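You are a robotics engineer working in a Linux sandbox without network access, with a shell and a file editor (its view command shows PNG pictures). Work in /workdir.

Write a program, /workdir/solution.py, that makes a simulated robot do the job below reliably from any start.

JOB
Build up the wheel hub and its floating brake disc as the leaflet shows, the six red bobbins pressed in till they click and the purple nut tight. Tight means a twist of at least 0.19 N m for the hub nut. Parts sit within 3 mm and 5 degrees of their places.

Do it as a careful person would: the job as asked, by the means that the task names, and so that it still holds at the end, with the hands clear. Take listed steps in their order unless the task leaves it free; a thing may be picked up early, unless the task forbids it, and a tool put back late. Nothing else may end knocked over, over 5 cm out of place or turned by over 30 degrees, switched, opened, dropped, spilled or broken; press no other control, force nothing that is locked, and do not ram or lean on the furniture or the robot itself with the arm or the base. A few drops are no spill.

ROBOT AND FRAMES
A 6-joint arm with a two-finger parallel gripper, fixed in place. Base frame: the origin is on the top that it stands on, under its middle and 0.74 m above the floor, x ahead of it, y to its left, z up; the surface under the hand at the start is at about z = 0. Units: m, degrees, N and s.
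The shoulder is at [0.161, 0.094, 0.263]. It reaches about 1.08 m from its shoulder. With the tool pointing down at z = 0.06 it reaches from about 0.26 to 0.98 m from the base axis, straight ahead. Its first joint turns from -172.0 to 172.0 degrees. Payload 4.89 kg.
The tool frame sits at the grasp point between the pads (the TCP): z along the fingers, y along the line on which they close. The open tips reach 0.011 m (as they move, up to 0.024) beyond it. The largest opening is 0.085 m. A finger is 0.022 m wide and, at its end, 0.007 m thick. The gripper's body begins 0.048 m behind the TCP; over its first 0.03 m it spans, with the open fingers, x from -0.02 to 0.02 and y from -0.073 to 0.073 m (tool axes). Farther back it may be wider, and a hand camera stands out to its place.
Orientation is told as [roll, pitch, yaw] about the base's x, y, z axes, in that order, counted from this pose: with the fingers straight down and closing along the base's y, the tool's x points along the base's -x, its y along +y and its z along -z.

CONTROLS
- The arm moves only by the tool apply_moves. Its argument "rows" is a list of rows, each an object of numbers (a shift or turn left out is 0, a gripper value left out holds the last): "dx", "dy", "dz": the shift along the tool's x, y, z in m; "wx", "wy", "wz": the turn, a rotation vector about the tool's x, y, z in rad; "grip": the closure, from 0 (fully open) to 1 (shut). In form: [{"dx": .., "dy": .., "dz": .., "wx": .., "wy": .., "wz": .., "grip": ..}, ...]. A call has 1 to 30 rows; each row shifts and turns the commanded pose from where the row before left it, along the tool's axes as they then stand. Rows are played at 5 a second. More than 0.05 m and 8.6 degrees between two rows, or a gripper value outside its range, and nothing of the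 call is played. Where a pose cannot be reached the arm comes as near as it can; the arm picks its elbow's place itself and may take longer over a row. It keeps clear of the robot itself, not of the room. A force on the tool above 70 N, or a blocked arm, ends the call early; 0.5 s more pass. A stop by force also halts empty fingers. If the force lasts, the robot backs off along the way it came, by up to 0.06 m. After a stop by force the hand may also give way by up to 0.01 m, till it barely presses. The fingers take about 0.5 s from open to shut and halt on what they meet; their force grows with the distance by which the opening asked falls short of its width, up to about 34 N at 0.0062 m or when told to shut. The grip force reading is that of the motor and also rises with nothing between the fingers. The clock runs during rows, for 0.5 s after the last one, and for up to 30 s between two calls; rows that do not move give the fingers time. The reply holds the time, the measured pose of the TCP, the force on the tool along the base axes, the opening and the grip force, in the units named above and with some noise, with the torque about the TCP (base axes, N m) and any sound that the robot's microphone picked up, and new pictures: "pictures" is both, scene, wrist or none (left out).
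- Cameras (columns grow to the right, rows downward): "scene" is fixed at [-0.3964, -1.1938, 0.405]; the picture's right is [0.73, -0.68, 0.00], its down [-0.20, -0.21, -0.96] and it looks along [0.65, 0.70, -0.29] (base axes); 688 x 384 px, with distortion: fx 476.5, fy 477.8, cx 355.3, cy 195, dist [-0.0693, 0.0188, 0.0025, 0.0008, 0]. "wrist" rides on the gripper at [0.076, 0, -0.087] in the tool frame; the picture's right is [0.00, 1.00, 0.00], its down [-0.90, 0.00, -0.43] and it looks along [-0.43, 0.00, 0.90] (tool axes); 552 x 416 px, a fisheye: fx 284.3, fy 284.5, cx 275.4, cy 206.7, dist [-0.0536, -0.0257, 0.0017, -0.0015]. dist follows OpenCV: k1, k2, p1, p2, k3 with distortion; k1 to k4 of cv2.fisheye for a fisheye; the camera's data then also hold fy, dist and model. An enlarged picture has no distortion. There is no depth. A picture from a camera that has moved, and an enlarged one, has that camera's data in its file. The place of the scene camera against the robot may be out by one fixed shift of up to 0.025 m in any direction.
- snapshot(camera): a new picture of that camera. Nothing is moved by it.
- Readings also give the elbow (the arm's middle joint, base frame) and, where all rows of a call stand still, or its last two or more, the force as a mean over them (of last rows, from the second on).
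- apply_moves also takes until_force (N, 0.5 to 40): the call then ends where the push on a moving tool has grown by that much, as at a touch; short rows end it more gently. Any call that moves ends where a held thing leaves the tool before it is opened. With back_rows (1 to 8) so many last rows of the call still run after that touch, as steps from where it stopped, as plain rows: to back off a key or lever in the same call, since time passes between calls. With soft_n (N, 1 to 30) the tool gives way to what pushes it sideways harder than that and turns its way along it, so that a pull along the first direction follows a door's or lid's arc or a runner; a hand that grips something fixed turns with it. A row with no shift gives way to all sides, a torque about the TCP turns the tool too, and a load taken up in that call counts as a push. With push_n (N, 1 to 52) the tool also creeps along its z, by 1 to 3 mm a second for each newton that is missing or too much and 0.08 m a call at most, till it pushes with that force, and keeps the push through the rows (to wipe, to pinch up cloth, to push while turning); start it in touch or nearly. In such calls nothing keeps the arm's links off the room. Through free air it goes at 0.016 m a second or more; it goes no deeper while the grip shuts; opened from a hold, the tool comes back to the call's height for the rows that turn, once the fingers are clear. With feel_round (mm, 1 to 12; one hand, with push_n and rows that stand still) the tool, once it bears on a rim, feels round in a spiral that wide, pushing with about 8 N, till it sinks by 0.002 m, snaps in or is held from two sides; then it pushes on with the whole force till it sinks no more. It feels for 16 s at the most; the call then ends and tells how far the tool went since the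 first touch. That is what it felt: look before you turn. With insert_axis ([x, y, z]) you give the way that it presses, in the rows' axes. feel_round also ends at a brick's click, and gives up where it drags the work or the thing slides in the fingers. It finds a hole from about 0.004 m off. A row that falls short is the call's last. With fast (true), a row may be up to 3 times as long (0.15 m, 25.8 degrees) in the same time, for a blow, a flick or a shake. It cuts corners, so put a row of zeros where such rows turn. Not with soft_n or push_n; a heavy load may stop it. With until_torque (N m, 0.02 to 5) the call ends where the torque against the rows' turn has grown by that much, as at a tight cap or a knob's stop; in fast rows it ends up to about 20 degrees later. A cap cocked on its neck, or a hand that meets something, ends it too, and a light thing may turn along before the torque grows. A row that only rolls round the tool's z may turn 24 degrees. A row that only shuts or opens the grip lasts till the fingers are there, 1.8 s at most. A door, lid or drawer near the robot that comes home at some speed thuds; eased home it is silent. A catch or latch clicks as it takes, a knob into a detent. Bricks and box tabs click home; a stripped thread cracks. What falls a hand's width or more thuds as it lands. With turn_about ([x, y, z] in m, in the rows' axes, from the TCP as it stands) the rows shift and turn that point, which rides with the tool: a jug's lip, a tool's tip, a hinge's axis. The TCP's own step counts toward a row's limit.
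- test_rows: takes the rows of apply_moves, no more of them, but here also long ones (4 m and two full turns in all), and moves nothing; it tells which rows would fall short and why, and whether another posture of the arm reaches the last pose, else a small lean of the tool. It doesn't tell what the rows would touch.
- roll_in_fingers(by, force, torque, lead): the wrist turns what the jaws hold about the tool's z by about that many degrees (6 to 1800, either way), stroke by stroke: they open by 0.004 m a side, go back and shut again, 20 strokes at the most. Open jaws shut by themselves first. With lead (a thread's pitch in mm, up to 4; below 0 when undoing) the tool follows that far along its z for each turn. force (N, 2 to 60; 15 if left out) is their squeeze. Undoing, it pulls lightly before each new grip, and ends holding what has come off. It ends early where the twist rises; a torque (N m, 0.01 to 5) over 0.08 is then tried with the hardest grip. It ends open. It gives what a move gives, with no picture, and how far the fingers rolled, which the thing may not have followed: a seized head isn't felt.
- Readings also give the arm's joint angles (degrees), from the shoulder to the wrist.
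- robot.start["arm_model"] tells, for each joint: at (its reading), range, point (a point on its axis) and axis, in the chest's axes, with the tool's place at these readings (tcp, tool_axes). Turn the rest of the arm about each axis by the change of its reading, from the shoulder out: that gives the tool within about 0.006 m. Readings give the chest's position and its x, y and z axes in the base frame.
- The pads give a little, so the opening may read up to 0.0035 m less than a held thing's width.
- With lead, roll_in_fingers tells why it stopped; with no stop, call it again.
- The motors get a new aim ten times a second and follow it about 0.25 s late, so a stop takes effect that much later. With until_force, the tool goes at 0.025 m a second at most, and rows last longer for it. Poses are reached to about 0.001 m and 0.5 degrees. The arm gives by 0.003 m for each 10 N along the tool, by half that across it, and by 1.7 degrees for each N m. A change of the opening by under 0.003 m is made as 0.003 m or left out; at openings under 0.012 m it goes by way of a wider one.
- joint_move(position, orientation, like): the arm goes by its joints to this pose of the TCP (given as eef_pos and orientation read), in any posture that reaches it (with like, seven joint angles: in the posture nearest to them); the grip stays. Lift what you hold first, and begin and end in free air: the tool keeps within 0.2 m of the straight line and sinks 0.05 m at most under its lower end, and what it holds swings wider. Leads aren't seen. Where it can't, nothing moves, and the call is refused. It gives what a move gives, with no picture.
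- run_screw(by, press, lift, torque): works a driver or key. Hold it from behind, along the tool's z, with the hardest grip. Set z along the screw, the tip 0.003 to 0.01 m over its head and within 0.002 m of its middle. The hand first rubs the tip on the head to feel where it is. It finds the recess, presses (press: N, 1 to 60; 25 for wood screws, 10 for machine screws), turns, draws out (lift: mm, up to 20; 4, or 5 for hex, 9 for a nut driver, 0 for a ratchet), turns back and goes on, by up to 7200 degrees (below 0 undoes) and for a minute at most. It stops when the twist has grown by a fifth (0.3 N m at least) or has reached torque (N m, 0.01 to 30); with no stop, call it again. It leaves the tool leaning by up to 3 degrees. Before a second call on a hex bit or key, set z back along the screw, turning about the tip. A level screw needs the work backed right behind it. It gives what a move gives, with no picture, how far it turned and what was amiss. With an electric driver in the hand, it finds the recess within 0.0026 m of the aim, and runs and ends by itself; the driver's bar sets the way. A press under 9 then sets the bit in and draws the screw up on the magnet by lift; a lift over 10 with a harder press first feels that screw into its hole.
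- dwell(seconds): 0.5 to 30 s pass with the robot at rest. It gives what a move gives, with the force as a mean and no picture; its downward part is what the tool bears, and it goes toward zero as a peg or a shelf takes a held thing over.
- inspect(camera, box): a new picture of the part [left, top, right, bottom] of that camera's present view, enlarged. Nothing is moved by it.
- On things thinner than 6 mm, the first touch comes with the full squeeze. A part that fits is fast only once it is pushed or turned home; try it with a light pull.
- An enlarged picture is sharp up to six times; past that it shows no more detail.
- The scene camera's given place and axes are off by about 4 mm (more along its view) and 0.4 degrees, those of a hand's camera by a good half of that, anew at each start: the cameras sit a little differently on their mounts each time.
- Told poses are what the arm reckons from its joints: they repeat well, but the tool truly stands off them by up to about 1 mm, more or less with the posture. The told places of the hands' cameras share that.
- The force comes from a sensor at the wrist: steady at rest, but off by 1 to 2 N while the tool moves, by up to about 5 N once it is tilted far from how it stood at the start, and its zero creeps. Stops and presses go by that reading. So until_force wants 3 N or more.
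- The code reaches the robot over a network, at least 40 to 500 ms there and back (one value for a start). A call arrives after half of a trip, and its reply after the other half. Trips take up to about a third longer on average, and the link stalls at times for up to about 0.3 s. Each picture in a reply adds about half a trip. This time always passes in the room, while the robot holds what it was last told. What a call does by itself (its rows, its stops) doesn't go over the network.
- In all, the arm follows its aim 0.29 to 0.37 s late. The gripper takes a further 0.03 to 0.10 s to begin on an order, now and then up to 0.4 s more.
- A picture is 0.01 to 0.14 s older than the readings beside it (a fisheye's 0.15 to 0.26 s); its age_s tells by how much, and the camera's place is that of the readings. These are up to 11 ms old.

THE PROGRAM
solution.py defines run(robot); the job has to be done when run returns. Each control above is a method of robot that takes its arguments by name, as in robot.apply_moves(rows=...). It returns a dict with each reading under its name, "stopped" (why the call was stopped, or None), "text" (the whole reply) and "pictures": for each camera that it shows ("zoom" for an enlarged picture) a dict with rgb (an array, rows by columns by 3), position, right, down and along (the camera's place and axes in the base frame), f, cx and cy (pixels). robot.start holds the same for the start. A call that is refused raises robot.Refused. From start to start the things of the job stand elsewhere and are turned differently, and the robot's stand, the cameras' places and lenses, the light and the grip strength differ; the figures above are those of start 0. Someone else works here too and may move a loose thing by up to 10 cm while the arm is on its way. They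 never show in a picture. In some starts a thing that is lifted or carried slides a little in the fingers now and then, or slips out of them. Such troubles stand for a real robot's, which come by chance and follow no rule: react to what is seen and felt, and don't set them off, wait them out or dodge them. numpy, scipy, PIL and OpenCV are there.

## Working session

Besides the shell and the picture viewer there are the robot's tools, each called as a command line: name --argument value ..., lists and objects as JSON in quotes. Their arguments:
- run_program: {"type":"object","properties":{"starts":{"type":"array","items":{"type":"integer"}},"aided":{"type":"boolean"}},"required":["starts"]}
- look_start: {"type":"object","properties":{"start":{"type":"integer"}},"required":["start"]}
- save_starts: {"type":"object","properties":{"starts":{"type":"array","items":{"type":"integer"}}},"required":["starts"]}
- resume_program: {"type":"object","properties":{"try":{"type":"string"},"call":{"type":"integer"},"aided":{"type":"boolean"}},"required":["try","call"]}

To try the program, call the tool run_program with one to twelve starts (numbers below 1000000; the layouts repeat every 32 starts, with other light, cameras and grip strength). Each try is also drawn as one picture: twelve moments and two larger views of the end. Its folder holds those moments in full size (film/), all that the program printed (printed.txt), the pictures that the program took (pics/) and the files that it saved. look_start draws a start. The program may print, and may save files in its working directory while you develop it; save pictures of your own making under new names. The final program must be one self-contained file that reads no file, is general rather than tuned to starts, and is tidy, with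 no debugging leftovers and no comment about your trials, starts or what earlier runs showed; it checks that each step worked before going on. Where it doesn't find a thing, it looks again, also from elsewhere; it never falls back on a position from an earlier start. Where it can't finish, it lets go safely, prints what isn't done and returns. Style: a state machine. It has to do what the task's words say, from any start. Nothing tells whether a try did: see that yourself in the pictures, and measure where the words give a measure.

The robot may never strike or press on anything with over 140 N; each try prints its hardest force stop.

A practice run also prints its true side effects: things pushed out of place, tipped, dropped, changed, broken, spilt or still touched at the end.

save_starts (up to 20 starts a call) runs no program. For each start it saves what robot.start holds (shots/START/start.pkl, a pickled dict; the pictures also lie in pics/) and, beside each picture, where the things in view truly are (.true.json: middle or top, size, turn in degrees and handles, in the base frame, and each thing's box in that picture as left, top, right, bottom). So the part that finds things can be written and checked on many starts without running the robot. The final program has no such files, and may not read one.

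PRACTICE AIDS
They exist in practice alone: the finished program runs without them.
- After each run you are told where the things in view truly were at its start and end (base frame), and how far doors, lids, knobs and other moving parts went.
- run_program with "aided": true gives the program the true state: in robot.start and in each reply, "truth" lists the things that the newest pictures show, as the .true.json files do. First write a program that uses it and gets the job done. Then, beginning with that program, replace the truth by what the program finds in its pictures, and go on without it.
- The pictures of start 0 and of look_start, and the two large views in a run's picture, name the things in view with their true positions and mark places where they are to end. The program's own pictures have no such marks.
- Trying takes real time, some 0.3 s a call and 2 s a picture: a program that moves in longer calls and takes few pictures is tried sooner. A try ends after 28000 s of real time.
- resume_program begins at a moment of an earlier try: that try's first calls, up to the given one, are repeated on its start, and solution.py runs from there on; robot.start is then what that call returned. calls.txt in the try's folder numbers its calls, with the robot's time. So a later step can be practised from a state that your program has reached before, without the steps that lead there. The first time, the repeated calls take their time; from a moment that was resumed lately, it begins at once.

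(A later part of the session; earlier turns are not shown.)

```bash
cd /workdir; cat my/src/i_assembly.py
```

```text
# ---------------------------------------------------------------------------------------------
# The job, as a state machine
# ---------------------------------------------------------------------------------------------

OVERVIEW = [(-0.2, 0.23), (0.08, 0.26), (0.02, -0.03), (-0.2, -0.06), (-0.18, -0.36), (0.15, -0.35)]   # from the hub
LOOKOUT_HEIGHT = 0.36
IN_HAND = np.array([3 * MM, 1 * MM, 1.5 * MM, 1.5, 4, 4])   # play of a held part: y is the closing line, z its axis
LAST_CHECKS = {CARRIER: (16 * MM,), DISC: (11 * MM, 6 * MM), BOBBIN: (15.5 * MM, 10.5 * MM)}    # heights over the seat
MOST_TRIES = 24             # at one step of the leaflet
MOST_HITCHES = 7
NUT_TORQUE, NUT_PITCH = 0.3, 1.5


def around(point, radius):
    return point + radius * np.vstack([np.eye(3), -np.eye(3)])


class Assembly:
    """Each state is a method that does one step, checks it and gives the next state."""

    def __init__(self, robot):
        self.robot, self.arm = robot, Arm(robot)
        self.bench, self.calibrated = None, False
        self.overviews, self.clues, self.shunned = [], [], []
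        self.part, self.fitting, self.errand = None, False, None
        self.berth, self.way_out, self.goal, self.grip_views = None, None, None, []
        self.tries = self.hitches = 0
        self.trouble = None

    def run(self):
        state = self.seek_hub
        while state:
            try:
                state = state()
            except (Hitch, self.robot.Refused) as hitch:
                print(f"Hitch in {state.__name__}: {hitch}")
                self.hitches += 1
                self.trouble = hitch
                if state == self.withdraw:
                    state = self.report
                elif self.hitches >= MOST_HITCHES:
                    state = self.withdraw
                else:
                    state = self.recover if self.bench else self.seek_hub

    # States: getting to know the bench

    def seek_hub(self):
        """Goes high over the table, to the side where the fixed camera shows the work, and finds the hub jig."""
        arm, seen = self.arm, spot_carrier(View(self.robot.start["pictures"]["scene"]))
        azimuth = heading(arm.tool.p if seen is None else seen) + (0, 20, -20)[self.hitches % 3]
        arm.travel(next(filter(arm.reaches, high_ways(arm.aim, azimuth)), [arm.aim]))
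        for out, yaw in itertools.product((0.42, 0.52), (0, 50, -50, 100, -100)):
            lookout = Pose(out * bearing_to(azimuth) + LOOKOUT_HEIGHT * Z, tool_axes(azimuth + yaw))
            if arm.reaches([lookout]):
                arm.travel([lookout])
                hub = find_hub(arm.wide_look(), 0.55 * bearing_to(azimuth))
                if hub:
                    self.bench = Bench(hub, {LEAFLET: hub @ LEAFLET_PLACE, BOARD: hub @ BOARD_PLACE})
                    return self.survey
        raise Hitch("the hub jig is not to be seen")

    def survey(self):
        """Looks over the whole table, each time from other sides."""
        bench, before = self.bench, self.overviews
        self.overviews = []
        for index, (x, y) in enumerate(OVERVIEW):
            taken = [view.tool for view in before[index:index + 1]]
            if self.go_to_view(bench.hub((x, y, 0)), 0.08, 0.4, (20, 6, 34), taken):
                self.overviews.append(self.arm.wide_look())
        if not self.overviews:
            raise Hitch("there is no way to look over the table")
        self.find_furniture()
        return self.take_stock if self.calibrated else self.calibrate

    def calibrate(self):
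        """Finds the hub jig exactly, and with it how the camera sits on the hand."""
        bench, views = self.bench, []
        for slants in ((44, 34), (6, 16), (44, 34), (6, 16), (26, 16)):
            if self.go_to_view(bench.hub(0.04 * Z), 0.06, 0.26, slants, [view.tool for view in views]):
                views.append(self.arm.close_look(bench.hub(HUB.outline[:, :3])))
        rough, _ = fit_shape(self.overviews, HUB, bench.hub, ON_A_LEVEL, windows=(6, 4, 2))
        hub, share = gauge_hub(views, rough, self.arm.mount)
        if len(views) < 3 or share < 0.45:
            raise Hitch("the hub jig did not show clearly")
        bench.hub, self.calibrated = hub, True
        self.find_furniture()
        return self.take_stock

    def take_stock(self):
        bench, views = self.bench, self.overviews
        known, bench.parts = bench.loose(), bench.fitted()
        clear, doubtful = find_loose_parts(views, bench, Counter(LEAFLET_ORDER[len(bench.parts):]))
        for found in clear:
            same = [part for part in known if part.shape is found.shape and part.examined
                    and level_distance(part.middle, found.middle) < 6 * MM]
            bench.parts.append(same[0] if same and same[0] not in bench.parts else found)
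        lost = [part for part in known
                if all(level_distance(part.middle, other.middle) > 0.015 for other in bench.loose(part.shape))]
        self.clues = lost + doubtful
        for disc in bench.loose(DISC):
            if DISC_REST not in bench.furniture:
                bench.furniture[DISC_REST] = find_disc_rest(views, disc.pose)[0]
        return self.choose

    # States: one part

    def choose(self):
        """Takes the leaflet's next part, or first one that the disc would cover."""
        bench, shape = self.bench, self.bench.next_shape
        if shape is None:
            return self.withdraw
        if not bench.loose(shape):
            return self.search
        crowding = [part for part in bench.loose()
                    if shape in (CARRIER, DISC) and part.shape not in (CARRIER, DISC) and bench.crowds_hub(part)]
        self.part = min(crowding or bench.loose(shape), key=lambda part: bench.from_hub(part.middle))
        self.fitting = not crowding
        return self.examine

    def search(self):
        """Looks closely at the places where the next part may be, as the look over the table has not shown it."""
        bench, shape = self.bench, self.bench.next_shape
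        for part in self.suspects(shape):
            found = self.measure(part, margin=(14 if shape is BOBBIN else 32) * MM)
            if found and all(math.dist(part.middle, other.middle) > 6 * MM for other in bench.parts):
                bench.parts.append(part)
                return self.choose
        raise Hitch(f"no {shape.name} is to be seen")

    def examine(self):
        self.count_try()
        if not self.measure(self.part):
            self.bench.blanks.append(Part(self.part.shape, self.part.pose))
            raise Hitch(f"the {self.part.shape.name} is not where it was seen")
        if self.fitting and self.bench.is_seated(self.part):
            return {BOBBIN: self.press, NUT: self.tighten}.get(self.part.shape, self.accept)
        return self.approach

    def approach(self):
        """Goes to the best grasp from which the part can be fitted, or else laid out better."""
        arm, bench, part = self.arm, self.bench, self.part
        spots = bench.free_spots(part)
        toppled = bool(part.pose.tilt > 40)
        errands = [Errand(part)] * (self.fitting and not toppled) + [Errand(part, spots)]
        if part.shape is BOBBIN:
            errands += [Errand(part, spots, righting=False)] * toppled + [Dragging(part)]
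        elif part.shape is DISC:
            errands.append(Towing(part))
        room = Room(bench, part)
        for errand in errands:
            for berth in itertools.islice(errand.grasps(room, arm.aim), 6):
                if self.go_to(berth.hover, berth.opening, then=[berth.tool]):
                    self.errand, self.berth = errand, berth
                    return self.pick
        neighbours = sorted((other for other in bench.loose() if other is not part),
                            key=lambda other: math.dist(other.middle, part.middle) - other.shape.radius)
        for other in neighbours[:3]:
            if any(next(errand.grasps(Room(bench, part, other), arm.aim), None) for errand in errands):
                if not other.examined and other.shape is BOBBIN and self.measure(other):
                    return self.approach
                self.part, self.fitting = other, False
                return self.examine
        raise Hitch(f"there is no way to take the {part.shape.name}")

    def pick(self):
        arm, part, berth, errand = self.arm, self.part, self.berth, self.errand
        room, tip = Room(self.bench, part), tip_reach(part.shape.width) * Z
        centre = berth.tool(tip) if part.shape is DISC else part.middle
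        view = arm.close_look(around(centre, part.shape.radius + 8 * MM))
        pose, share = refit([view], part.shape, part.pose, ON_A_LEVEL * [1, 1, 0, 0, 0, 0.1], room.solids)
        if share < GOOD_FIT or pose.distance_to(part.pose) > 3 * MM:
            raise Hitch(f"the {part.shape.name} is no longer where it was")
        tool, part.pose = berth.tool.shifted(pose.p - part.pose.p), pose
        arm.align(tool.shifted(berth.back), tip, 1 * MM)
        arm.feel_to(tool, tip, 5)
        if math.dist(arm.tool(tip), tool(tip)) < 2.5 * MM:
            arm.align(tool, tip, 0.7 * MM)
            arm.set_opening(0)
            load = errand.load(arm.tool)
            path = errand.way_out(room, load) or errand.way_out(room, errand.load(tool))
            if path and abs(arm.opening - part.shape.width + 1 * MM) < errand.width_play:
                arm.load, self.way_out = load, path
                return {Towing: self.tow, Dragging: self.drag}.get(type(errand), self.lift)
            arm.set_opening(berth.opening)
        arm.travel([berth.hover])
        part.examined = False
        raise Hitch(f"the fingers did not get hold of the {part.shape.name}")

    def lift(self):
        self.arm.travel(self.way_out)
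        return self.carry

    def tow(self):
        """Brings the disc onto a prop, where the fingers can reach past its rim. If they lose it, it only settles."""
        arm, load = self.arm, self.arm.load
        try:
            arm.travel(self.way_out)
            arm.play([load.tipped(arm.aim, -a) for a in np.arange(0.5, TOWING_TILT - 2, 0.5)], until_force=4)
        except Hitch as hitch:
            print(f"Towing ended early: {hitch}")
        if arm.load:
            self.let_go_here(load)
        else:
            self.back_off()
        return self.examine

    def drag(self):
        self.arm.travel(self.way_out)
        self.leave_beneath()
        return self.examine

    def carry(self):
        """Brings the part over its goal and sees how it then sits in the fingers."""
        arm, room = self.arm, Room(self.bench, self.part)
        for _ in range(3):
            for self.goal, self.berth in itertools.islice(self.errand.placings(room, arm.load, arm.aim), 8):
                if self.go_to(self.berth.hover, then=[self.berth.tool]):
                    break
            else:
                raise Hitch(f"there is no way to put the {self.part.shape.name} down")
            if not self.check_grip():
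                return self.lower if self.errand.spots is None else self.park
        raise Hitch(f"the {self.part.shape.name} keeps shifting in the fingers")

    def lower(self):
        """Lowers the part into its place by feel. A bobbin is only let go once it is well inside its hole."""
        arm, part, goal, load = self.arm, self.part, self.goal, self.arm.load
        degrees = 0.5 if part.shape in (CARRIER, DISC) else 2.0

        def over(height):
            return load.tool_for(goal.shifted(height * Z)), load.grip.p

        arm.align(*over(self.berth.back[2]), (0.9 if part.shape in (BOBBIN, DISC) else 0.45) * MM, degrees)
        for index, height in enumerate(LAST_CHECKS.get(part.shape, ())):
            self.slide_down(*over(height))
            if index == 0 and part.shape is not CARRIER:
                goal = self.sight(goal)
            arm.align(*over(height), (1 if part.shape is CARRIER else 0.45) * MM, degrees)
        if self.slide_down(*over(5.5 * MM)):
            self.slide_down(*over(-1.5 * MM), force=5, pace=0.7 * MM, slack=4 * MM)
        part.pose, part.examined = arm.tool @ load.grip, part.shape is BOBBIN
        if part.shape is not BOBBIN:
            self.let_go()
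            return self.examine
        if part.pose.p[2] > goal.p[2] + 3.6 * MM:
            arm.travel([self.berth.hover])
            self.count_try()
            return self.carry
        self.let_go()
        part.pose = goal
        return self.press

    def park(self):
        """Sets the part down on the table, or goes for another spot if something is in the way."""
        if self.touch_down():
            self.let_go()
            return self.choose
        self.arm.travel([self.berth.hover])
        self.errand.spots = [spot for spot in self.errand.spots if level_distance(spot, self.goal.p) > 0.02]
        return self.carry

    def press(self):
        """Presses a bobbin with the shut fingertips, harder and harder until it clicks."""
        arm, part = self.arm, self.part
        seat = min(self.bench.seats(BOBBIN), key=part.pose.distance_to).shifted(-BOBBIN.travel * Z)
        head = np.r_[part.pose.p[:2], seat.p[2] + BOBBIN.height]
        room, here = Room(self.bench, part), posture(arm.aim).yaw
        tools = [Pose(head + tip_reach(0) * Z, tool_axes(yaw)) for yaw in range(0, 360, 15)]
        tools = [tool for tool in tools if posture(tool).strain < 0.8 and room.for_hand(tool, 0.03) > 4 * MM]
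        for tool in sorted(tools, key=lambda tool: abs(posture(tool).yaw - here))[:4]:
            if self.go_to(tool.shifted(0.016 * Z), 0, then=[tool]):
                break
        else:
            raise Hitch("there is no way to press the bobbin")
        above, resting, arm.heard = arm.aim, arm.force[2], ""
        arm.align(above, tip_reach(0) * Z, 0.8 * MM)
        arm.feel(-0.019 * Z, 4, pace=1.5 * MM)
        while "snap" not in arm.heard and arm.force[2] - resting < 48 and arm.aim.p[2] > tool.p[2] - 0.025:
            deeper = arm.aim.shifted(-9 / STIFFNESS * Z)
            arm.play([arm.aim.toward(deeper, 0.5)] + [deeper] * REST_ROWS)
        clicked = "snap" in arm.heard and arm.tool.p[2] < tool.p[2] + 2 * MM
        arm.travel([above])
        if clicked or self.measure(part) and self.bench.is_seated(part) and part.pose.p[2] < seat.p[2] + 0.6 * MM:
            return self.accept
        return self.examine

    def tighten(self):
        """Rolls the nut down in the fingers until it takes the torque, and sees that it has come down."""
        arm, part = self.arm, self.part
        home = self.bench.stack_top
        frames = [flat_pose([*home[:2], part.pose.p[2] + 4 * MM], yaw) for yaw in range(0, 360, 10)]
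        tools = [grasp_tool(frame, 0, NUT.width) for frame in frames]
        tool = min(tools, key=lambda tool: abs(posture(tool).yaw - heading(home) + 15))
        if not self.go_to(tool.shifted(HOVER * Z), NUT.width + 0.014, then=[tool]):
            raise Hitch("there is no way to turn the nut")
        arm.feel_to(tool, 0 * Z, 5)
        arm.align(tool, tip_reach(NUT.width) * Z, 0.6 * MM)
        for _ in range(3):
            stopped = arm.note(self.robot.roll_in_fingers(by=1800, force=15, torque=NUT_TORQUE, lead=NUT_PITCH))
            if stopped or arm.tool.p[2] < tool.p[2] - NUT.travel - 1 * MM:
                break
        arm.aim = arm.tool
        arm.travel([arm.aim.shifted(HOVER * Z)])
        part.pose = part.pose.shifted((arm.tool.p[2] - HOVER - tool.p[2]) * Z)
        if stopped and "torque" in stopped and self.measure(part) and part.pose.p[2] < home[2] + 2 * MM:
            return self.accept
        return self.examine

    def accept(self):
        self.part.fitted = True
        self.tries = self.hitches = 0
        return self.choose

    # States: trouble, and the end

    def recover(self):
        """Clears the hand and looks again. As long as the hub jig has not been borne out, its place is doubted too."""
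        self.back_off()
        if self.calibrated:
            return self.survey
        self.arm.feel(max(0, LOOKOUT_HEIGHT - self.arm.tool.p[2]) * Z, 15)
        self.bench, self.arm.mount[:] = None, 0
        return self.seek_hub

    def withdraw(self):
        """Leaves the hand empty, open and well clear of the work."""
        if self.bench:
            self.back_off()
            self.go_to_view(self.bench.hub(-0.08 * X), 0.05, 0.42, (25, 10))
        return self.report

    def report(self):
        left = LEAFLET_ORDER[len(self.bench.fitted()) if self.bench else 0:]
        if left:
            print(f"Not finished: {self.trouble}. Not fitted: {', '.join(shape.name for shape in left)}.")
        else:
            print("The hub is built up: all six bobbins have clicked and the nut is tight.")

    # Steps that several states share

    def count_try(self):
        self.tries += 1
        if self.tries > MOST_TRIES:
            self.hitches = MOST_HITCHES
            raise Hitch(f"the {self.part.shape.name} would not go in place")

    def go_to(self, tool, opening=None, then=()):
        """Travels to a tool pose from which the poses in then are in reach. Gives whether it found a way."""
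        arm = self.arm
        narrowest = arm.opening if arm.load else min(arm.opening, opening)
        room = Room(self.bench, arm.load and arm.load.part)
        for path in itertools.islice(room.routes(arm.aim, tool, narrowest, arm.load), 3):
            if arm.reaches(path[1:] + list(then)):
                if not arm.load:
                    arm.set_opening(narrowest)
                arm.travel(path[1:])
                if not arm.load:
                    arm.set_opening(opening)
                return True
        return False

    def go_to_view(self, target, radius, distance, slants, taken=(), subject=None):
        """Goes where the camera shows a place well, shunning poses on the way to which the arm was once stopped."""
        options = Room(self.bench, subject).viewpoints(self.arm.aim, target, radius, distance, slants, taken)
        options = (tool for tool in options if all(tool.distance_to(other) > 0.08 for other in self.shunned))
        for tool in itertools.islice(options, 6):
            self.shunned.append(tool)
            arrived = self.go_to(tool, WIDE_OPEN)
            self.shunned.pop()
            if arrived:
                return True
        return False

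    def find_furniture(self):
        bench = self.bench
        for shape, expected in list(bench.furniture.items()):
            near = flat_pose([*expected.p[:2], bench.level], expected.yaw)
            pose, share = find_furniture(self.overviews, shape, near, STAND)
            if share > GOOD_FIT:
                bench.furniture[shape] = pose

    def suspects(self, shape):
        """Guesses at a missing part: where its colour shows or it was, in its own place, or under the disc."""
        bench = self.bench
        if shape not in (DISC, BOBBIN):
            yield from find_strays(self.overviews, bench, shape)
        yield from (part for part in self.clues if part.shape is shape)
        if shape is not BOBBIN:
            yield Part(shape, bench.seats(shape)[0])
        for a in range(0, 360, 60) if bench.fitted(DISC) else ():
            if self.go_to_view(bench.hub(0.085 * bearing_to(a)), 0.01, 0.25, (50, 58, 42)):
                clear, doubtful = find_loose_parts([self.arm.wide_look()], bench, {shape: 2})
                yield from filter(bench.crowds_hub, clear + doubtful)

    def measure(self, part, margin=14 * MM):
        """Finds a part's pose from two sides, and from more if those do not show it clearly. Gives whether it did."""
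        bench, shape, views = self.bench, part.shape, []
        distance = 0.17 + max(0, shape.radius - 0.04) * 1.7
        slants = (42, 52, 30, 60) if shape is BOBBIN else (28, 42, 14)
        heights = bench.heights_at(part)
        places = [part.middle] + [np.r_[part.middle[:2], z] for z in heights if bench.on_spindle(part)]
        extent = np.vstack([around(place, shape.radius + margin) for place in places])
        part.examined = False
        for _ in range(3):
            if self.go_to_view(part.middle, shape.radius, distance, slants, [view.tool for view in views], part):
                views.append(self.arm.close_look(extent))
            if len(views) >= 2:
                pose, share = recognise(views, shape, part.pose, heights, bench.solids(part))
                if share > GOOD_FIT:
                    part.pose, part.examined = flat_pose(pose.p, pose.yaw) if pose.tilt < 1.2 else pose, True
                    break
        return part.examined

    def check_grip(self, also=()):
        """Looks how the part sits in the fingers. Gives whether it has shifted much, and keeps the views."""
        arm, shape = self.arm, self.part.shape
        expected = arm.tool @ arm.load.grip
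        centre = arm.tool(8 * MM * Z) if shape is DISC else expected(shape.height / 2 * Z)
        self.grip_views = [arm.close_look(np.vstack([around(centre, shape.radius + 8 * MM), *also]))]
        if shape is DISC:
            self.grip_views.append(arm.wide_look())
        across = unit(np.cross(arm.tool.R[:, 1], expected.axis))
        axes = np.array([across, np.cross(expected.axis, across), expected.axis]).T
        play = IN_HAND * [1, 1, 1, 1, 1, shape.period > 0]
        pose, share = refit(self.grip_views, shape, expected, play, self.bench.solids(self.part), axes)
        if share < GOOD_FIT:
            raise Hitch(f"the {shape.name} does not sit well in the fingers")
        arm.load.grip = arm.tool.inverse() @ pose
        return pose.distance_to(expected) > 3 * MM or angle_between(pose.axis, expected.axis) > 3

    def sight(self, goal):
        """Corrects a goal from one look at both the held part and what it is to go into."""
        bench, arm = self.bench, self.arm
        if self.part.shape is BOBBIN:
            (mate,), shape, depth_play = bench.fitted(DISC), HOLE, 0
            expected = flat_pose([*goal.p[:2], mate.pose.p[2] + 4 * MM])
        else:
            (mate,), shape, depth_play = bench.fitted(CARRIER), CARRIER, 1 * MM
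            expected = mate.pose
        self.check_grip(also=[around(expected.p, 8 * MM)] if shape is HOLE else [])
        solids = bench.solids(self.part, mate) + placed(self.part.shape.solids, arm.tool @ arm.load.grip)
        play = np.array([10 * MM, 10 * MM, depth_play, 0, 0, 0])
        pose, share = fit_shape(self.grip_views, shape, expected, play, solids, windows=(2.2, 1.5, 0.9, 0.6))
        return goal.shifted((pose.p - expected.p) * [1, 1, 0]) if share > GOOD_FIT else goal

    def slide_down(self, target, point, force=7, pace=4 * MM, slack=0.5 * MM):
        """Lowers the held part, rubbing round for the way in where it catches. Gives whether it got there."""
        arm, resting = self.arm, self.arm.force
        for radius in (1 * MM, 1.4 * MM, 2 * MM, None):
            drop = min(0, (target(point) - arm.tool(point))[2])
            if not arm.feel(drop * Z, force, pace) or (arm.tool(point) - target(point))[2] < slack:
                return True
            if radius:
                yielding = np.clip((arm.force - resting) * [1, 1, 0] / (2 * STIFFNESS), -MM, MM)
                centre = arm.aim.shifted(yielding - 1 * MM * Z)
                arm.play([centre.shifted(radius * bearing_to(a)) for a in range(0, 390, 30)] + [centre] * REST_ROWS)
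        return False

    def let_go(self):
        arm = self.arm
        arm.set_opening(self.berth.opening)
        arm.load = None
        arm.travel([arm.aim.shifted(self.berth.back + (self.berth.tool.p[2] - arm.aim.p[2]) * Z)])

    def let_go_here(self, load):
        load.part.pose, load.part.examined = self.arm.tool @ load.grip, False
        self.berth = Berth(self.arm.aim, max(load.width, load.part.shape.width) + 8 * MM, HOVER * Z, 0)
        self.let_go()

    def touch_down(self):
        """Lowers the held part onto its spot on the table. Gives whether it got there."""
        arm, load = self.arm, self.arm.load
        target = load.tool_for(self.goal)
        arm.align(target.shifted(self.berth.back), load.grip.p, 2 * MM)
        if not arm.feel_to(target.shifted(4 * MM * Z), load.grip.p, 5, pace=3 * MM):
            arm.feel_to(target.shifted(-1.5 * MM * Z), load.grip.p, 4, pace=0.7 * MM)
        load.part.pose, load.part.examined = arm.tool @ load.grip, False
        return load.part.pose.p[2] < self.goal.p[2] + 4 * MM

    def back_off(self):
        """Frees the hand of what it holds, and takes it up by the freest of a few straight ways."""
        arm = self.arm
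        if arm.load:
            self.set_down()
        if arm.tool.p[2] < self.bench.level + 0.2:
            room, outward = Room(self.bench, self.part), unit((arm.tool.p - BASE_AXIS) * [1, 1, 0])
            ways = 0.07 * unit(np.array([Z, Z - arm.tool.axis, -arm.tool.axis, outward + 0.3 * Z]))
            arm.feel(max(ways, key=lambda way: sum(min(room.for_hand(arm.aim.shifted(share * way), arm.opening), 4 * MM)
                                                   for share in (0.1, 0.3, 0.6, 1))), 15, pace=5 * MM)

    def set_down(self):
        """Puts the held part on a free spot. The disc, or a part that sticks, is left on what lies beneath it."""
        arm, load, part = self.arm, self.arm.load, self.arm.load.part
        if part.shape is not DISC and not arm.feel(max(0, self.bench.lift_over(arm.tool @ load.grip)) * Z, 15):
            room, spots = Room(self.bench, part), self.bench.free_spots(part)
            for errand in (Errand(part, spots), Errand(part, spots, righting=False)):
                for self.goal, self.berth in itertools.islice(errand.placings(room, load, arm.aim), 6):
                    if self.go_to(self.berth.hover, then=[self.berth.tool]):
                        self.touch_down()
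                        return self.let_go()
        self.leave_beneath()

    def leave_beneath(self):
        """Lowers the held part until it bears on something, and lets go."""
        arm, load = self.arm, self.arm.load
        force, arm.load = 11 if load.part.shape is DISC else 4, None
        while arm.aim.p[2] > self.bench.level and not arm.feel(-0.03 * Z, force, pace=2 * MM):
            continue
        self.let_go_here(load)


def run(robot):
    Assembly(robot).run()
```

```bash
cd /workdir; cat my/src/e_find.py my/src/h_arm.py; cat my/rec.py; grep -n "" runs/047_start341/calls.txt | sed -n 595,612p
```

```text
# ---------------------------------------------------------------------------------------------
# Finding things on the table
# ---------------------------------------------------------------------------------------------


def ramp(value, start, end):
    return np.clip((value - start) / (end - start), 0, 1)


def largest_patch(mask, least_width):
    solid = cv2.morphologyEx(mask.astype(np.uint8), cv2.MORPH_OPEN, np.ones((least_width, least_width)))
    count, labels, stats, _ = cv2.connectedComponentsWithStats(solid)
    return labels == 1 + np.argmax(stats[1:, cv2.CC_STAT_AREA]) if count > 1 else solid > 0


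# By kind: how well hues (red, blue, brightness) match it, the radii in mm between which it shows
# that colour, and the least score that counts as a find.
LOOKS = {
    HUB: (lambda r, b, v: ramp(r, -0.08, -0.18) * ramp(b, 0.1, 0.22), 0, 68, 0.45),
    DISC: (lambda r, b, v: ramp(r, -0.05, -0.14) * ramp(b, 0.08, 0.18) * ramp(v, -0.9, -0.6), 76, 98, 0.4),
    CARRIER: (lambda r, b, v: ramp(b, -0.2, -0.45) * ramp(r, 0.4, 0.25), 22, 50, 0.45),
    TOOTHED_RING: (lambda r, b, v: ramp(v, -0.3, -0.7) * ramp(r, 0.3, 0.15) * ramp(b, 0.45, 0.3), 18, 28, 0.45),
    BEARING: (lambda r, b, v: ramp(r + b, 0.08, 0.25) * ramp(b, 0.45, 0.3) * ramp(r, 0.65, 0.5), 19, 26, 0.25),
    SPACER: (lambda r, b, v: ramp(b + 0.6 * r, 0.15, 0.35) * ramp(r, 0.02, -0.08), 16, 23, 0.2),
    NUT: (lambda r, b, v: ramp(b, 0.25, 0.5) * ramp(r, -0.04, 0.05), 16, 25, 0.3),
    BOBBIN: (lambda r, b, v: ramp(r, 0.3, 0.6), 0, 7, 0.3),
}


def colour_match(view, shape):
    """From 0 to 1, how surely each pixel of a view has the colour of this kind. Mere shade is not taken for black."""
    red, blue, brightness = view.hues.transpose(2, 0, 1)
    return LOOKS[shape][0](red, blue, 0.55 * brightness) * view.usable


class TableMap:
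    """Views put together as seen from straight above, on a level a little over the table top."""
    STEP = 2 * MM

    def __init__(self, views, centre, z, hidden_by=(), half=0.76):
        steps = np.arange(-half, half, self.STEP)
        self.points = np.dstack([*np.meshgrid(centre[0] + steps, centre[1] + steps), np.full((len(steps),) * 2, z)])
        total, weights = 0, 1e-12
        for view in views:
            uv, to_eye = view.project(self.points), view.camera.p - self.points
            free = sample(view.usable * ~view.cover(hidden_by, grow=1), uv) > 0.99
            weight = free * (to_eye[..., 2] / np.linalg.norm(to_eye, axis=2) ** 3) ** 3
            total, weights = total + sample(view.hues, uv) * weight[..., None], weights + weight
        self.hues, self.seen = (total / weights[..., None]).astype(np.float32), weights > 0.05

    def table_edge(self):
        """The corners of the table top, as far as it shows."""
        bare = self.seen & (np.abs(self.hues) < [0.1, 0.1, 0.8]).all(2)
        return cv2.convexHull(self.points[largest_patch(bare, 13)][:, :2].astype(np.float32))

    def ring_mean(self, values, inner, outer):
        """The mean over a ring round each place, and the share of that ring that was seen."""
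        n = int(outer * MM / self.STEP) + 1
        r = np.hypot(*np.mgrid[-n:n + 1, -n:n + 1]) * self.STEP / MM
        ring = ((r >= inner) & (r <= outer)).astype(np.float32)
        seen = self.seen.astype(np.float32)
        share = cv2.filter2D(seen, -1, ring / ring.sum())
        return cv2.filter2D(values * seen, -1, ring / ring.sum()) / np.maximum(share, 0.3), share

    def find(self, shape, most, allowed=lambda place: True):
        """The places, best first, where something has the colour and size of this kind."""
        colour, inner, outer, least = LOOKS[shape]
        match = colour(*self.hues.transpose(2, 0, 1)).astype(np.float32)
        score, share = self.ring_mean(match, inner, outer)
        edge = shape.radius / MM * (1.4 if shape is HUB else 1) + 6
        score -= self.ring_mean(match, edge, edge + 8)[0]
        if inner:
            score -= 0.7 * self.ring_mean(match, 0, 0.6 * inner)[0]
        score[share < 0.3] = 0
        finds = []
        while len(finds) < most and score.max() > least:
            row, column = np.unravel_index(score.argmax(), score.shape)
            place = self.points[row, column] * [1, 1, 0]
            if allowed(place):
                finds.append(place)
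            cv2.circle(score, (int(column), int(row)), int(1.8 * shape.radius / self.STEP), 0, -1)
        return finds


def best_turn(views, shape, pose, turns, solids=(), blur=2 * MM):
    poses = [pose.spun(a) for a in turns]
    return poses[np.argmax(outline_scores(views, shape.other_edges, poses, blur, solids))]


def spot_carrier(view):
    """Roughly where the gold carrier lies, as the fixed camera shows it, or None."""
    gold = largest_patch((view.hues[..., 1] < -0.4) & (np.abs(view.hues[..., 0]) < 0.25), 1)
    return view.on_level(np.argwhere(gold).mean(0)[::-1], 0)[0] if gold.any() else None


def find_hub(view, near):
    """The rough pose of the hub jig, or None. It has to show whole, and clearly or with the board in front of it."""
    views, offsets = [view], sorted(itertools.product((0, -18 * MM, 18 * MM), repeat=2), key=np.linalg.norm)
    for place, (x, y) in itertools.product(TableMap(views, near, 15 * MM, STAND, half=0.45).find(HUB, 3), offsets):
        pose = search_shape(views, HUB, flat_pose(place + [x, y, 0]), 12 * MM)
        pose = best_turn(views, HUB, pose, np.arange(0, 360, 1.5), placed(HUB.solids[:2], pose), blur=1.2 * MM)
        pose, share = fit_shape(views, HUB, pose, ON_A_LEVEL, windows=(5, 3, 2))
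        if share > GOOD_FIT and view.sees(pose(HUB.outline[:, :3])).mean() > 0.95:
            board = search_shape(views, BOARD, pose @ BOARD_PLACE, 12 * MM, any_turn=False)
            if share > SURE_FIT or fit_shape(views, BOARD, board, ON_A_LEVEL / 10, windows=(5, 3))[1] > 0.7:
                return pose
    return None


def gauge_hub(views, hub, mount):
    """The hub jig's exact pose from close views, and how well it fits. Adjusts the views' common mount as well."""
    fits, play = [], ANY_WAY * [1, 1, 1, 0, 0, 1]
    for shift in [(0, 0, 0), *itertools.product((-3.5 * MM, 3.5 * MM), repeat=3)]:
        mount[:] = *shift, 0, 0, 0
        pose, share = fit_shape(views, HUB, hub, play, STAND, (5, 3, 1.5, 0.9, 0.6, 0.6), mount=mount)
        fits.append((pose, share, mount.copy()))
    pose, share, mount[:] = max(fits, key=lambda fit: fit[1])
    return pose, share


def find_furniture(views, shape, near, solids=()):
    """The pose of a large, straight-edged thing that stands near a place, and how well it fits."""
    tries = [search_shape(views, shape, near.spun(a), span, solids, any_turn=False)
             for a in (-6, 0, 6) for span in (0.05, 0.13)]
    fits = [fit_shape(views, shape, pose, ON_A_LEVEL, solids, windows=(9, 5, 3)) for pose in tries]
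    return max(fits, key=lambda fit: fit[1])


def find_disc_rest(views, disc):
    on_table = flat_pose(disc.p - 22 * MM * Z)
    pose = best_turn(views, DISC_REST, on_table, np.arange(0, 180, 2), placed(DISC.solids, disc))
    return fit_shape(views, DISC_REST, pose, ON_A_LEVEL, placed(DISC.solids, disc), windows=(6, 4, 2))


def search_upended(views, shape, near, heights):
    """A few guesses at the pose of a part that may be any way round: it has to fill the patch of its colour."""
    def score(poses, coarseness):
        points, total = np.array([pose(skin) for pose in poses]), 0
        for view, match, extent in zip(views, matches, extents):
            uv, size = view.project(points), shape.radius * view.pixels_per_metre(middle.p)
            total += sample(cv2.GaussianBlur(match, (0, 0), max(1.0, 0.1 * size * coarseness)), uv).mean(1)
            total -= 2 * np.abs((uv @ COMPASS[::6].T).max(1) - extent).mean(1) / size
        return total

    matches = [colour_match(view, shape) for view in views]
    patches = [largest_patch(match > 0.4, 5) for match in matches]
    if not all(patch.any() for patch in patches):
        return []
    extents = [(np.argwhere(patch)[:, ::-1] @ COMPASS[::6].T).max(0) for patch in patches]
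    skin = np.random.default_rng(0).permutation(shape.skin)[:250]
    middle = Pose([*near.p[:2], np.mean(heights) + shape.radius / 2])
    spread = np.array([0.05, 0.05, np.ptp(heights) / 2 + shape.radius / 2, 130, 130, 60])
    guesses = breed(score, middle, spread, (0.15, 0.1, 0.07, 0.05, 0.03, 0.02, 0.01), 3)
    guesses += [pose @ Pose(2 * skin[:, 2].mean() * Z, turn(X, 180)) for pose in guesses]
    return [pose for pose in guesses if shape is CARRIER or pose.tilt <= 90]


def recognise(views, shape, near, heights, solids):
    """The pose of a part, between two heights, from close views of where it is thought to be, and how well it fits."""
    def best(guesses, windows):
        play = ANY_WAY * [1, 1, 1, 1, 1, shape.period > 0]
        fits = [fit_shape(views, shape, guess, play, solids, windows, slack=VIEW_SLACK) for guess in guesses]
        fits = [(pose, share) for pose, share in fits
                if heights[0] - 2.5 * MM < pose(shape.skin)[:, 2].min() < heights[1] + 5 * MM]
        return max(fits, key=lambda fit: fit[1], default=(near, 0.0))

    def polished(guesses, span):
        near_edges = [search_shape(views, shape, guess, span, solids, axes=guess.R) for guess in guesses]
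        return best(near_edges, (2.5, 1.5, 0.9, 0.6))

    if shape is BOBBIN:
        return best(bobbin_guesses(views, near(13 * MM * Z)), (1.2, 0.7, 0.5))
    fit = polished([near], 12 * MM)
    if fit[1] < SURE_FIT:
        fit = max(fit, polished(search_leaning(views, shape, near, heights, solids), 3 * MM), key=lambda fit: fit[1])
    if fit[1] < SURE_FIT and shape is not DISC:
        upended = polished(search_upended(views, shape, near, heights), 4 * MM)
        fit = upended if upended[1] > SURE_FIT else fit
    return fit


def apart(place, parts, distance):
    return all(level_distance(place, part.pose.p) > distance for part in parts)


def find_loose_parts(views, bench, wanted):
    """Loose parts on the table or on the hub, and others that show the right colour but no clear outline.

    wanted tells how many of each kind to look for.
    """
    screens, stack = bench.screens, [solid for part in bench.fitted() for solid in part.solids]
    low, middle, high = (TableMap(views, bench.hub.p, bench.level + z * MM, screens) for z in (10, 26, 52))
    beneath = TableMap(views, bench.hub.p, bench.level + 10 * MM, screens + stack)
    if bench.edge is None:
        bench.edge = low.table_edge()
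    covered = max([HUB.solids[1].half[0]] + [part.shape.radius for part in bench.fitted()])
    solids, clear, doubtful = bench.solids(), [], []
    for shape, count in wanted.items():
        def on_table(place):
            return bench.from_edge(place) > 0 and bench.from_hub(place) > 0.05

        def on_hub(place):
            return bench.from_hub(place) < covered and apart(place, bench.fitted(shape), 0.012)

        def blank_looks(find):
            return sum(part.shape is shape and level_distance(part.middle, find[0]) < 0.02 for part in bench.blanks)

        table_map, lying_at = {DISC: (middle, 22 * MM), BOBBIN: (beneath, 0)}.get(shape, (low, 0))
        places = [(place, lying_at) for place in table_map.find(shape, count + 2, on_table)]
        places += [(place, 41 * MM) for place in high.find(shape, count, on_hub)]
        found = []
        for place, z in sorted(places, key=blank_looks):
            rough = flat_pose(place + (bench.level + z) * Z)
            pose, share = rough, 1
            if shape is not BOBBIN:
                pose = search_shape(views, shape, rough, 8 * MM, solids)
                pose, share = fit_shape(views, shape, pose, ON_A_LEVEL, solids, windows=(3, 2))
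            if len(found) < count and apart(pose.p, found, 1.7 * shape.radius) and share > 0.4:
                found.append(Part(shape, pose))
            else:
                doubtful.append(Part(shape, rough))
        clear += found
    return clear, doubtful


def find_strays(views, bench, shape, most=2):
    """Guesses at a part that lies in an odd way: the places over the table where the views agree on its colour."""
    steps = np.arange(-0.6, 0.6, 6 * MM)
    places = bench.hub(np.stack(np.meshgrid(steps, steps, np.arange(0.01, 0.12, 0.015)), -1).reshape(-1, 3))
    shown, seen = 0, 1
    for view in views:
        free, uv = view.usable * ~view.cover(bench.screens, grow=1), view.project(places)
        match, size = colour_match(view, shape) * free, shape.radius * view.pixels_per_metre(bench.hub.p)
        spots = cv2.GaussianBlur(match, (0, 0), 0.6 * size) - cv2.GaussianBlur(match, (0, 0), 1.5 * size)
        shown, seen = shown + sample(np.sqrt(spots.clip(0)) * free, uv), seen + sample(free, uv)
    score, strays = shown / seen, []
    for place in places[np.argsort(-score)[:(score > 0.15).sum()]]:
        if len(strays) < most and bench.from_edge(place) > 0.01 and apart(place, strays, 0.06):
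            strays.append(Part(shape, flat_pose(place - shape.height / 2 * Z)))
    return strays


# ---------------------------------------------------------------------------------------------
# Guarded motion
# ---------------------------------------------------------------------------------------------

ROWS_PER_CALL = 30
REST_ROWS = 3
STIFFNESS = 2700            # N/m, of the arm along its tool


class Hitch(Exception):
    """A step did not go as it should, so what is known has to be checked again."""


def rows_through(start, poses):
    rows = []
    for before, after in zip([start] + poses, poses):
        step = np.r_[(after.p - before.p) @ before.R, before.rotation_to(after)]
        rows.append(dict(zip(("dx", "dy", "dz", "wx", "wy", "wz"), step.round(7).tolist())))
    return rows


class Arm:
    """The robot with what it last told. tool is the measured pose, aim the commanded one."""

    def __init__(self, robot):
        self.robot, self.mount, self.load, self.heard = robot, np.zeros(6), None, ""
        self.note(robot.start)
        self.aim = self.tool
        self.first_view = self.view(robot.start["pictures"]["wrist"])

    def note(self, reply):
        """Takes in a reply. Gives why its call was stopped, or None."""
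        axes = Rotation.from_euler("xyz", reply["orientation"], degrees=True).as_matrix() @ FINGERS_DOWN
        self.tool, self.opening = Pose(reply["eef_pos"], axes), reply["opening"]
        self.force = np.array(reply.get("mean force", reply["contact_force"]))
        self.heard += "".join(line for line in reply["text"].splitlines() if line.startswith("heard"))
        return reply["stopped"]

    def view(self, picture):
        return View(picture, self.tool, max(self.opening, 0), self.mount)

    def wide_look(self):
        return self.view(self.robot.snapshot(camera="wrist")["pictures"]["wrist"])

    def close_look(self, points):
        """An enlarged picture that takes in these points."""
        uv = self.first_view.project((self.first_view.tool @ self.tool.inverse())(points))
        half = np.clip(np.ptp(uv, axis=0).max() / 2 + 4, 46, 135)
        centre = np.clip((uv.min(0) + uv.max(0)) / 2, half + 1, np.array(self.first_view.rgb.shape[1::-1]) - half - 1)
        corners = np.r_[centre - half, centre + half].round().astype(int).tolist()
        return self.view(self.robot.inspect(camera="wrist", box=corners)["pictures"]["zoom"])

    def play(self, poses, rows_per_call=ROWS_PER_CALL, **options):
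        """Goes through poses, one to a row. Gives why it was stopped early, or None."""
        for first in range(0, len(poses), rows_per_call):
            batch, opening = poses[first:first + rows_per_call], self.opening
            stopped = self.note(self.robot.apply_moves(rows=rows_through(self.aim, batch), **options))
            self.aim = batch[-1]
            if stopped:
                on_line = "row's line" in stopped and self.aim.angle_to(self.tool) < 2
                self.aim = Pose(self.tool.p, self.aim.R) if on_line else self.tool
            if self.load and ("left the tool" in (stopped or "") or abs(self.opening - opening) > 1.6 * MM):
                self.note_slip()
            if stopped:
                return stopped
        return None

    def note_slip(self):
        """Lets the fingers settle, to tell whether they still hold anything."""
        load, part = self.load, self.load.part
        self.note(self.robot.dwell(seconds=1))
        load.width = self.opening
        if self.opening > 2 * MM:
            raise Hitch(f"the {part.shape.name} has turned in the fingers")
        self.load, part.pose, part.examined = None, flat_pose(self.tool(load.grip.p) * [1, 1, 0]), False
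        raise Hitch(f"the {part.shape.name} slipped out of the fingers")

    def set_opening(self, opening):
        if abs(opening - self.opening) > 2 * MM or self.load:
            self.note(self.robot.apply_moves(rows=[{"grip": closure(opening)}]))

    def reaches(self, path):
        rows = rows_through(self.aim, traced([self.aim] + path, 1, 50)[1:])
        return len(rows) <= ROWS_PER_CALL and "fall short" not in self.robot.test_rows(rows=rows)["text"]

    def travel(self, path):
        """Goes through free air, easing in and out of each leg. The heavy disc goes by feel, in short hops."""
        heavy = self.load and self.load.part.shape is DISC
        shift, degrees = (0.014, 3.5) if heavy else (0.022, 5) if self.load else (0.03, 5.5)
        batches = [[]]
        for start, end in zip([self.aim] + path, path):
            count = steps_between(start, end, shift, degrees) + 1
            t = np.arange(1, count + 1) / count
            leg = glide(start, end, t * t * (3 - 2 * t)) + [end] * (REST_ROWS if end is path[-1] else 1)
            if len(batches[-1]) + len(leg) > ROWS_PER_CALL:
                batches.append([])
            batches[-1] += leg
        for batch in filter(None, batches):
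            stopped = self.play(batch, 6, until_force=11) if heavy else self.play(batch)
            if stopped or self.tool.distance_to(self.aim) > 12 * MM or self.tool.angle_to(self.aim) > 4:
                self.aim = self.tool
                raise Hitch(f"the arm did not get through ({stopped or 'it fell short'})")
        if self.tool.distance_to(self.aim) > 2 * MM:
            self.aim = self.tool
            self.play([self.aim.toward(path[-1], 0.5)] + [path[-1]] * REST_ROWS)

    def align(self, target, point, within=0.45 * MM, degrees=2.0):
        """Takes up the arm's play, so that a point of the tool comes where a target pose has it."""
        for attempt in range(5):
            turning = attempt < 2 and self.tool.angle_to(target) > degrees
            miss = target(point) - self.tool(point)
            if not turning and np.linalg.norm(miss * [1, 1, 0.4]) < within:
                return
            axes = target.R @ self.tool.R.T @ self.aim.R if turning else self.aim.R
            aim = Pose(self.aim(point) + 0.8 * miss - axes @ point, axes)
            self.play(traced([self.aim, aim], 8 * MM, 3)[1:] + [aim] * (REST_ROWS - 1))

    def feel(self, step, force, pace=4 * MM):
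        """Moves straight, unless it meets this force. Gives whether it did."""
        count = min(math.ceil(np.linalg.norm(step) / pace) + 1, ROWS_PER_CALL - REST_ROWS)
        poses = [self.aim.shifted(step * k / count) for k in range(1, count + 1)]
        return self.play(poses + poses[-1:] * (REST_ROWS - 1), until_force=force) is not None

    def feel_to(self, target, point, force, pace=4 * MM):
        return self.feel(target(point) - self.tool(point), force, pace)




# ======================= development only =======================
import pickle as _pk, time as _tm
_RESUME = None
_TRUTH = []
_DROP = None
_ARMED = []
def _ps(p): return f"({p.p[0]*1000:.1f},{p.p[1]*1000:.1f},{p.p[2]*1000:.1f})y{p.yaw:.1f}t{p.tilt:.1f}"
class _Rec:
    def __init__(s, robot):
        s.r, s.start, s.Refused, s.log, s.n, s.t = robot, robot.start, robot.Refused, [], 0, 0
        s.keep('start', {}, robot.start)
    def keep(s, name, kw, r):
        q = dict(r); q['pictures'] = {c: {k: v for k, v in p.items() if k != 'rgb'} for c, p in (r.get('pictures') or {}).items()}
        s.log.append((name, kw, q))
    def __getattr__(s, name):
        def call(**kw):
            if name == 'apply_moves' and _ARMED and _ARMED[0] <= len(kw['rows']):
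                k, width = _ARMED[0], _ARMED[1]; _ARMED.clear()
                rows = [dict(row) for row in kw['rows'][:k + 2]] + [{}] * 2; rows[k - 1]['grip'] = closure(width + 0.012)
                s.r.apply_moves(**dict(kw, rows=rows))
                r = dict(s.r.apply_moves(rows=[{'dz': -0.03}] + [{}] * 2)); r = dict(s.r.apply_moves(rows=[{'grip': 1}])); r['stopped'] = 'it left the tool'
                s.keep(name, kw, r); s.n += 1; print(f"      #{s.n} DROP at {r['eef_pos']}"); return r
            if name == 'apply_moves' and _ARMED: _ARMED[0] -= len(kw['rows'])
            r = getattr(s.r, name)(**kw); s.keep(name, kw, r); s.n += 1; s.t = r.get('time', s.t)
            if r.get('truth') and r.get('pictures'): _TRUTH[:] = r['truth']
            heard = [l for l in r['text'].splitlines() if l.startswith('heard')]
            if name == 'test_rows':
                pass
            elif r.get('stopped') or heard or name == 'roll_in_fingers':
                print(f"      #{s.n} p={r['eef_pos']} F={r['contact_force']} M={r['moment']}", (r['stopped'] or '')[:70], *heard)
            return r
        return call
def _wrap():
    g = globals()
    def state(name):
        f = getattr(Assembly, name)
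        def w(self):
            t = _tm.process_time(); n = self.robot.n
            if name not in ('choose', 'accept', 'pick', 'lift', 'report'): print(f"#{n} {self.robot.t:.0f}s {name} {self.part.shape.name if self.part else ''}")
            r = f(self)
            if name == 'calibrate': print('   hub', _ps(self.bench.hub), 'mount', (self.arm.mount[:3]*1000).round(1), np.degrees(self.arm.mount[3:]).round(2))
            if name == 'take_stock':
                inv = self.bench.hub.inverse()
                print('  ', ' '.join(f"{p.shape.name[:4]}{(p.pose.p*1000).round().astype(int).tolist()}".replace(', ', ',') for p in self.bench.loose()))
                print('  ', *[f"{k.name} {_ps(inv @ v)}" for k, v in self.bench.furniture.items()])
            if name == 'approach' and r == self.pick: print(f"   {type(self.errand).__name__ if not isinstance(self.errand, Errand) else 'fit' if self.errand.spots is None else 'park'} lean {lean_of(self.berth.tool):.0f} yaw {self.berth.tool.yaw:.0f} open {self.berth.opening*1000:.0f} cost {self.berth.cost:.0f}")
            if name in ('lower', 'park'): print('   left at', _ps(self.part.pose), 'goal', _ps(self.goal))
            if _tm.process_time() - t > 12: print(f'   cpu {_tm.process_time() - t:.0f}s')
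            return r
        w.__name__ = name; setattr(Assembly, name, w)
    for name in 'seek_hub survey calibrate take_stock search choose examine approach pick lift tow drag carry lower park press tighten accept recover withdraw report'.split(): state(name)
    def fit(name):
        f = g[name]
        def w(views, shape, pose, *a, **k):
            r = f(views, shape, pose, *a, **k)
            d = (r[0].p - pose.p) * 1000
            e = ''
            mid = r[0](Z * shape.height / 2)
            T = [t for t in _TRUTH if shape.name.split()[-1] in t['name'] and ('spacer' in t['name']) == (shape is SPACER) and math.dist(t['centre'], mid) < 0.03]
            if T:
                t = min(T, key=lambda t: math.dist(t['centre'], mid)); e = f" err={((mid - t['centre']) * 1000).round(1).tolist()}".replace(', ', ',')
            print(f"   {name[:3]} {shape.name[:4]} {_ps(r[0])} d={d.round(1).tolist()} a={angle_between(r[0].axis, pose.axis):.1f} s={r[1]:.2f}".replace(', ', ',') + e)
            if _HOOK: _HOOK(name, views, shape, pose, r, a, k)
            return r
        g[name] = w
    fit('recognise'); fit('refit')
    f = Assembly.sight
    def sight(self, goal):
        r = f(self, goal); print('   sight', ((r.p - goal.p) * 1000).round(2)); return r
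    Assembly.sight = sight
_HOOK = None
_wrap()
def _pack(b):
    P = lambda p: (p.p.tolist(), p.R.tolist())
    return (P(b.hub), {k.name: P(v) for k, v in b.furniture.items()}, [(p.shape.name, P(p.pose), p.examined, p.fitted) for p in b.parts], b.edge.tolist())
def _unpack(s):
    S = {v.name: v for v in globals().values() if isinstance(v, Shape)}; P = lambda p: Pose(p[0], np.array(p[1]))
    return Bench(P(s[0]), {S[k]: P(v) for k, v in s[1].items()}, [Part(S[n], P(p), e, f) for n, p, e, f in s[2]], edge=np.array(s[3], np.float32))
def _begin(r):
    A = Assembly(r)
    if _DROP:
        left, random, travel, carry, accept0 = dict(_DROP), np.random.default_rng(int(abs(r.start['eef_pos'][0]) * 1e4) + int(r.start['pictures']['scene']['f'] * 10) if 'scene' in r.start['pictures'] else 0), A.arm.travel, A.carry, A.accept
        def dropping(path):
            A.arm.travel = travel
            shift, degrees = (0.014, 3.5) if A.part.shape is DISC else (0.022, 5)
            if 'over' in left:
                travel(path); r = random.uniform(*left['over']) * MM
                path = [path[-1].shifted(r * bearing_to(random.uniform(0, 360)) + random.uniform(0, 0.012) * Z)]; travel(path)
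                _ARMED[:] = [1, A.arm.load.width]; print(f'      offset {r * 1000:.0f}'); return travel(path)
            total = sum(steps_between(a, b, shift, degrees) + 2 for a, b in zip([A.arm.aim] + path, path))
            _ARMED[:] = [max(1, int(total * random.uniform(left.get('from', 0.1), 0.95))), A.arm.load.width]
            try: travel(path)
            finally: _ARMED.clear()
        def carry_():
            name = A.part.shape.name
            if left.get(name, 0) > 0 and A.errand.spots is None and (name not in ('bobbin', 'bearing') or random.random() < 0.6):
                left[name] -= 1; A.arm.travel = dropping; A.hitches = A.tries = 0
            return carry()
        carry_.__name__ = 'carry'; A.carry = carry_
        def accept_():
            n = accept0(); return A.report if len(A.bench.fitted()) >= left.get('stop', 99) else n
        accept_.__name__ = 'accept'; A.accept = accept_
    if _RESUME and 'bench' in _RESUME:
        A.bench, A.calibrated = _unpack(_RESUME['bench']), True
        A.arm.mount[:] = _RESUME['mount']
        A.seek_hub = getattr(A, _RESUME['state'])
        if _RESUME.get('stop'):
            acc = A.accept
            def accept():
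                n = acc(); return A.report if len(A.bench.fitted()) >= _RESUME['stop'] else n
            A.accept = accept
    return A
def run(robot):
    import sys, io
    if _RESUME:
        s = dict(robot.dwell(seconds=0.5)); s['pictures'] = {c: robot.snapshot(camera=c)['pictures'][c] for c in (['wrist'] if 'bench' in _RESUME else ['scene', 'wrist'])}; robot.start = s
    r = _Rec(robot)
    out, sys.stdout = sys.stdout, io.StringIO()
    try: _begin(r).run()
    finally:
        t, sys.stdout = sys.stdout.getvalue(), out
        open('dev.txt', 'w').write(t)
        print(' | '.join(l[9:60] if l[0] == 'H' else l[:50] for l in t.splitlines() if l[:1] in 'HNT' and l and not (_DROP and 'slipped' in l))[-300:])
        _pk.dump(r.log, open('log.pkl', 'wb'))
595:595 1161.4 s apply_moves
596:596 1164.8 s apply_moves
597:597 1166.7 s apply_moves
598:598 1169.3 s apply_moves
599:599 1170.2 s test_rows
600:600 1174.2 s apply_moves
601:601 1176.2 s apply_moves
602:602 1178.3 s apply_moves
603:603 1179.7 s apply_moves
604:604 1181.3 s apply_moves
605:605 1182.9 s dwell
606:606 1187.3 s apply_moves
607:607 1188.3 s test_rows
608:608 1193.1 s apply_moves
609:609 1194.7 s apply_moves
610:610 1194.9 s snapshot
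611:611 1195.2 s test_rows
612:612 1198.9 s apply_moves
```

resume_program --try "047_start341" --call 605

```text
start 341: the program ran to its end; ended at 1346 s after 82 calls; force stops 0; side effects: none; picture: runs/048_start341/film.png
truly, at the start (base frame, m): disc carrier middle [0.379, -0.675, 0.01], turned -85.0 degrees; floating brake disc middle [0.253, -0.157, 0.024], turned -106.0 degrees; toothed ring middle [0.263, -0.884, 0.005], turned 124.0 degrees; wheel bearing middle [0.132, -0.644, 0.005], turned 91.0 degrees; bearing spacer middle [0.437, -0.879, 0.008], turned -103.0 degrees; wheel bearing middle [0.35, -0.82, 0.005], turned -90.0 degrees; disc bobbin middle [0.026, -0.511, 0.01], turned 174.0 degrees; disc bobbin middle [0.348, -0.569, 0.01], turned -100.0 degrees; disc bobbin middle [0.446, -0.553, 0.01], turned -161.0 degrees; disc bobbin middle [0.156, -0.76, 0.01], turned 138.0 degrees; disc bobbin middle [0.26, -0.571, 0.01], turned 118.0 degrees; disc bobbin middle [0.468, -0.815, 0.01], turned -4.0 degrees; hub nut middle [0.563, -0.791, 0.006], turned 22.0 degrees; bobbin board middle [0.18, -0.46, 0.009], turned -90.0 degrees; disc rest middle [0.253, -0.157, 0.011], turned -114.0 degrees
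truly, at the end (base frame, m): disc carrier middle [0.33, -0.46, 0.046], turned -90.0 degrees; floating brake disc middle [0.33, -0.46, 0.043], turned -30.0 degrees; toothed ring middle [0.33, -0.46, 0.06], turned -104.0 degrees; wheel bearing middle [0.132, -0.644, 0.005], turned 91.0 degrees; bearing spacer middle [0.437, -0.879, 0.008], turned -103.0 degrees; wheel bearing middle [0.35, -0.82, 0.005], turned -90.0 degrees; disc bobbin middle [0.33, -0.397, 0.045], turned -145.0 degrees; disc bobbin middle [0.275, -0.491, 0.045], turned 48.0 degrees; disc bobbin middle [0.384, -0.491, 0.045], turned -162.0 degrees; disc bobbin middle [0.275, -0.428, 0.045], turned 138.0 degrees; disc bobbin middle [0.33, -0.523, 0.045], turned -29.0 degrees; disc bobbin middle [0.384, -0.428, 0.045], turned -4.0 degrees; hub nut middle [0.563, -0.791, 0.006], turned 22.0 degrees; bobbin board middle [0.18, -0.46, 0.009], turned -90.0 degrees; leaflet middle [0.589, -0.46, 0.133], turned -90.0 degrees; disc rest middle [0.253, -0.156, 0.011], turned -114.0 degrees
Not finished: None. Not fitted: bearing, spacer, b
```

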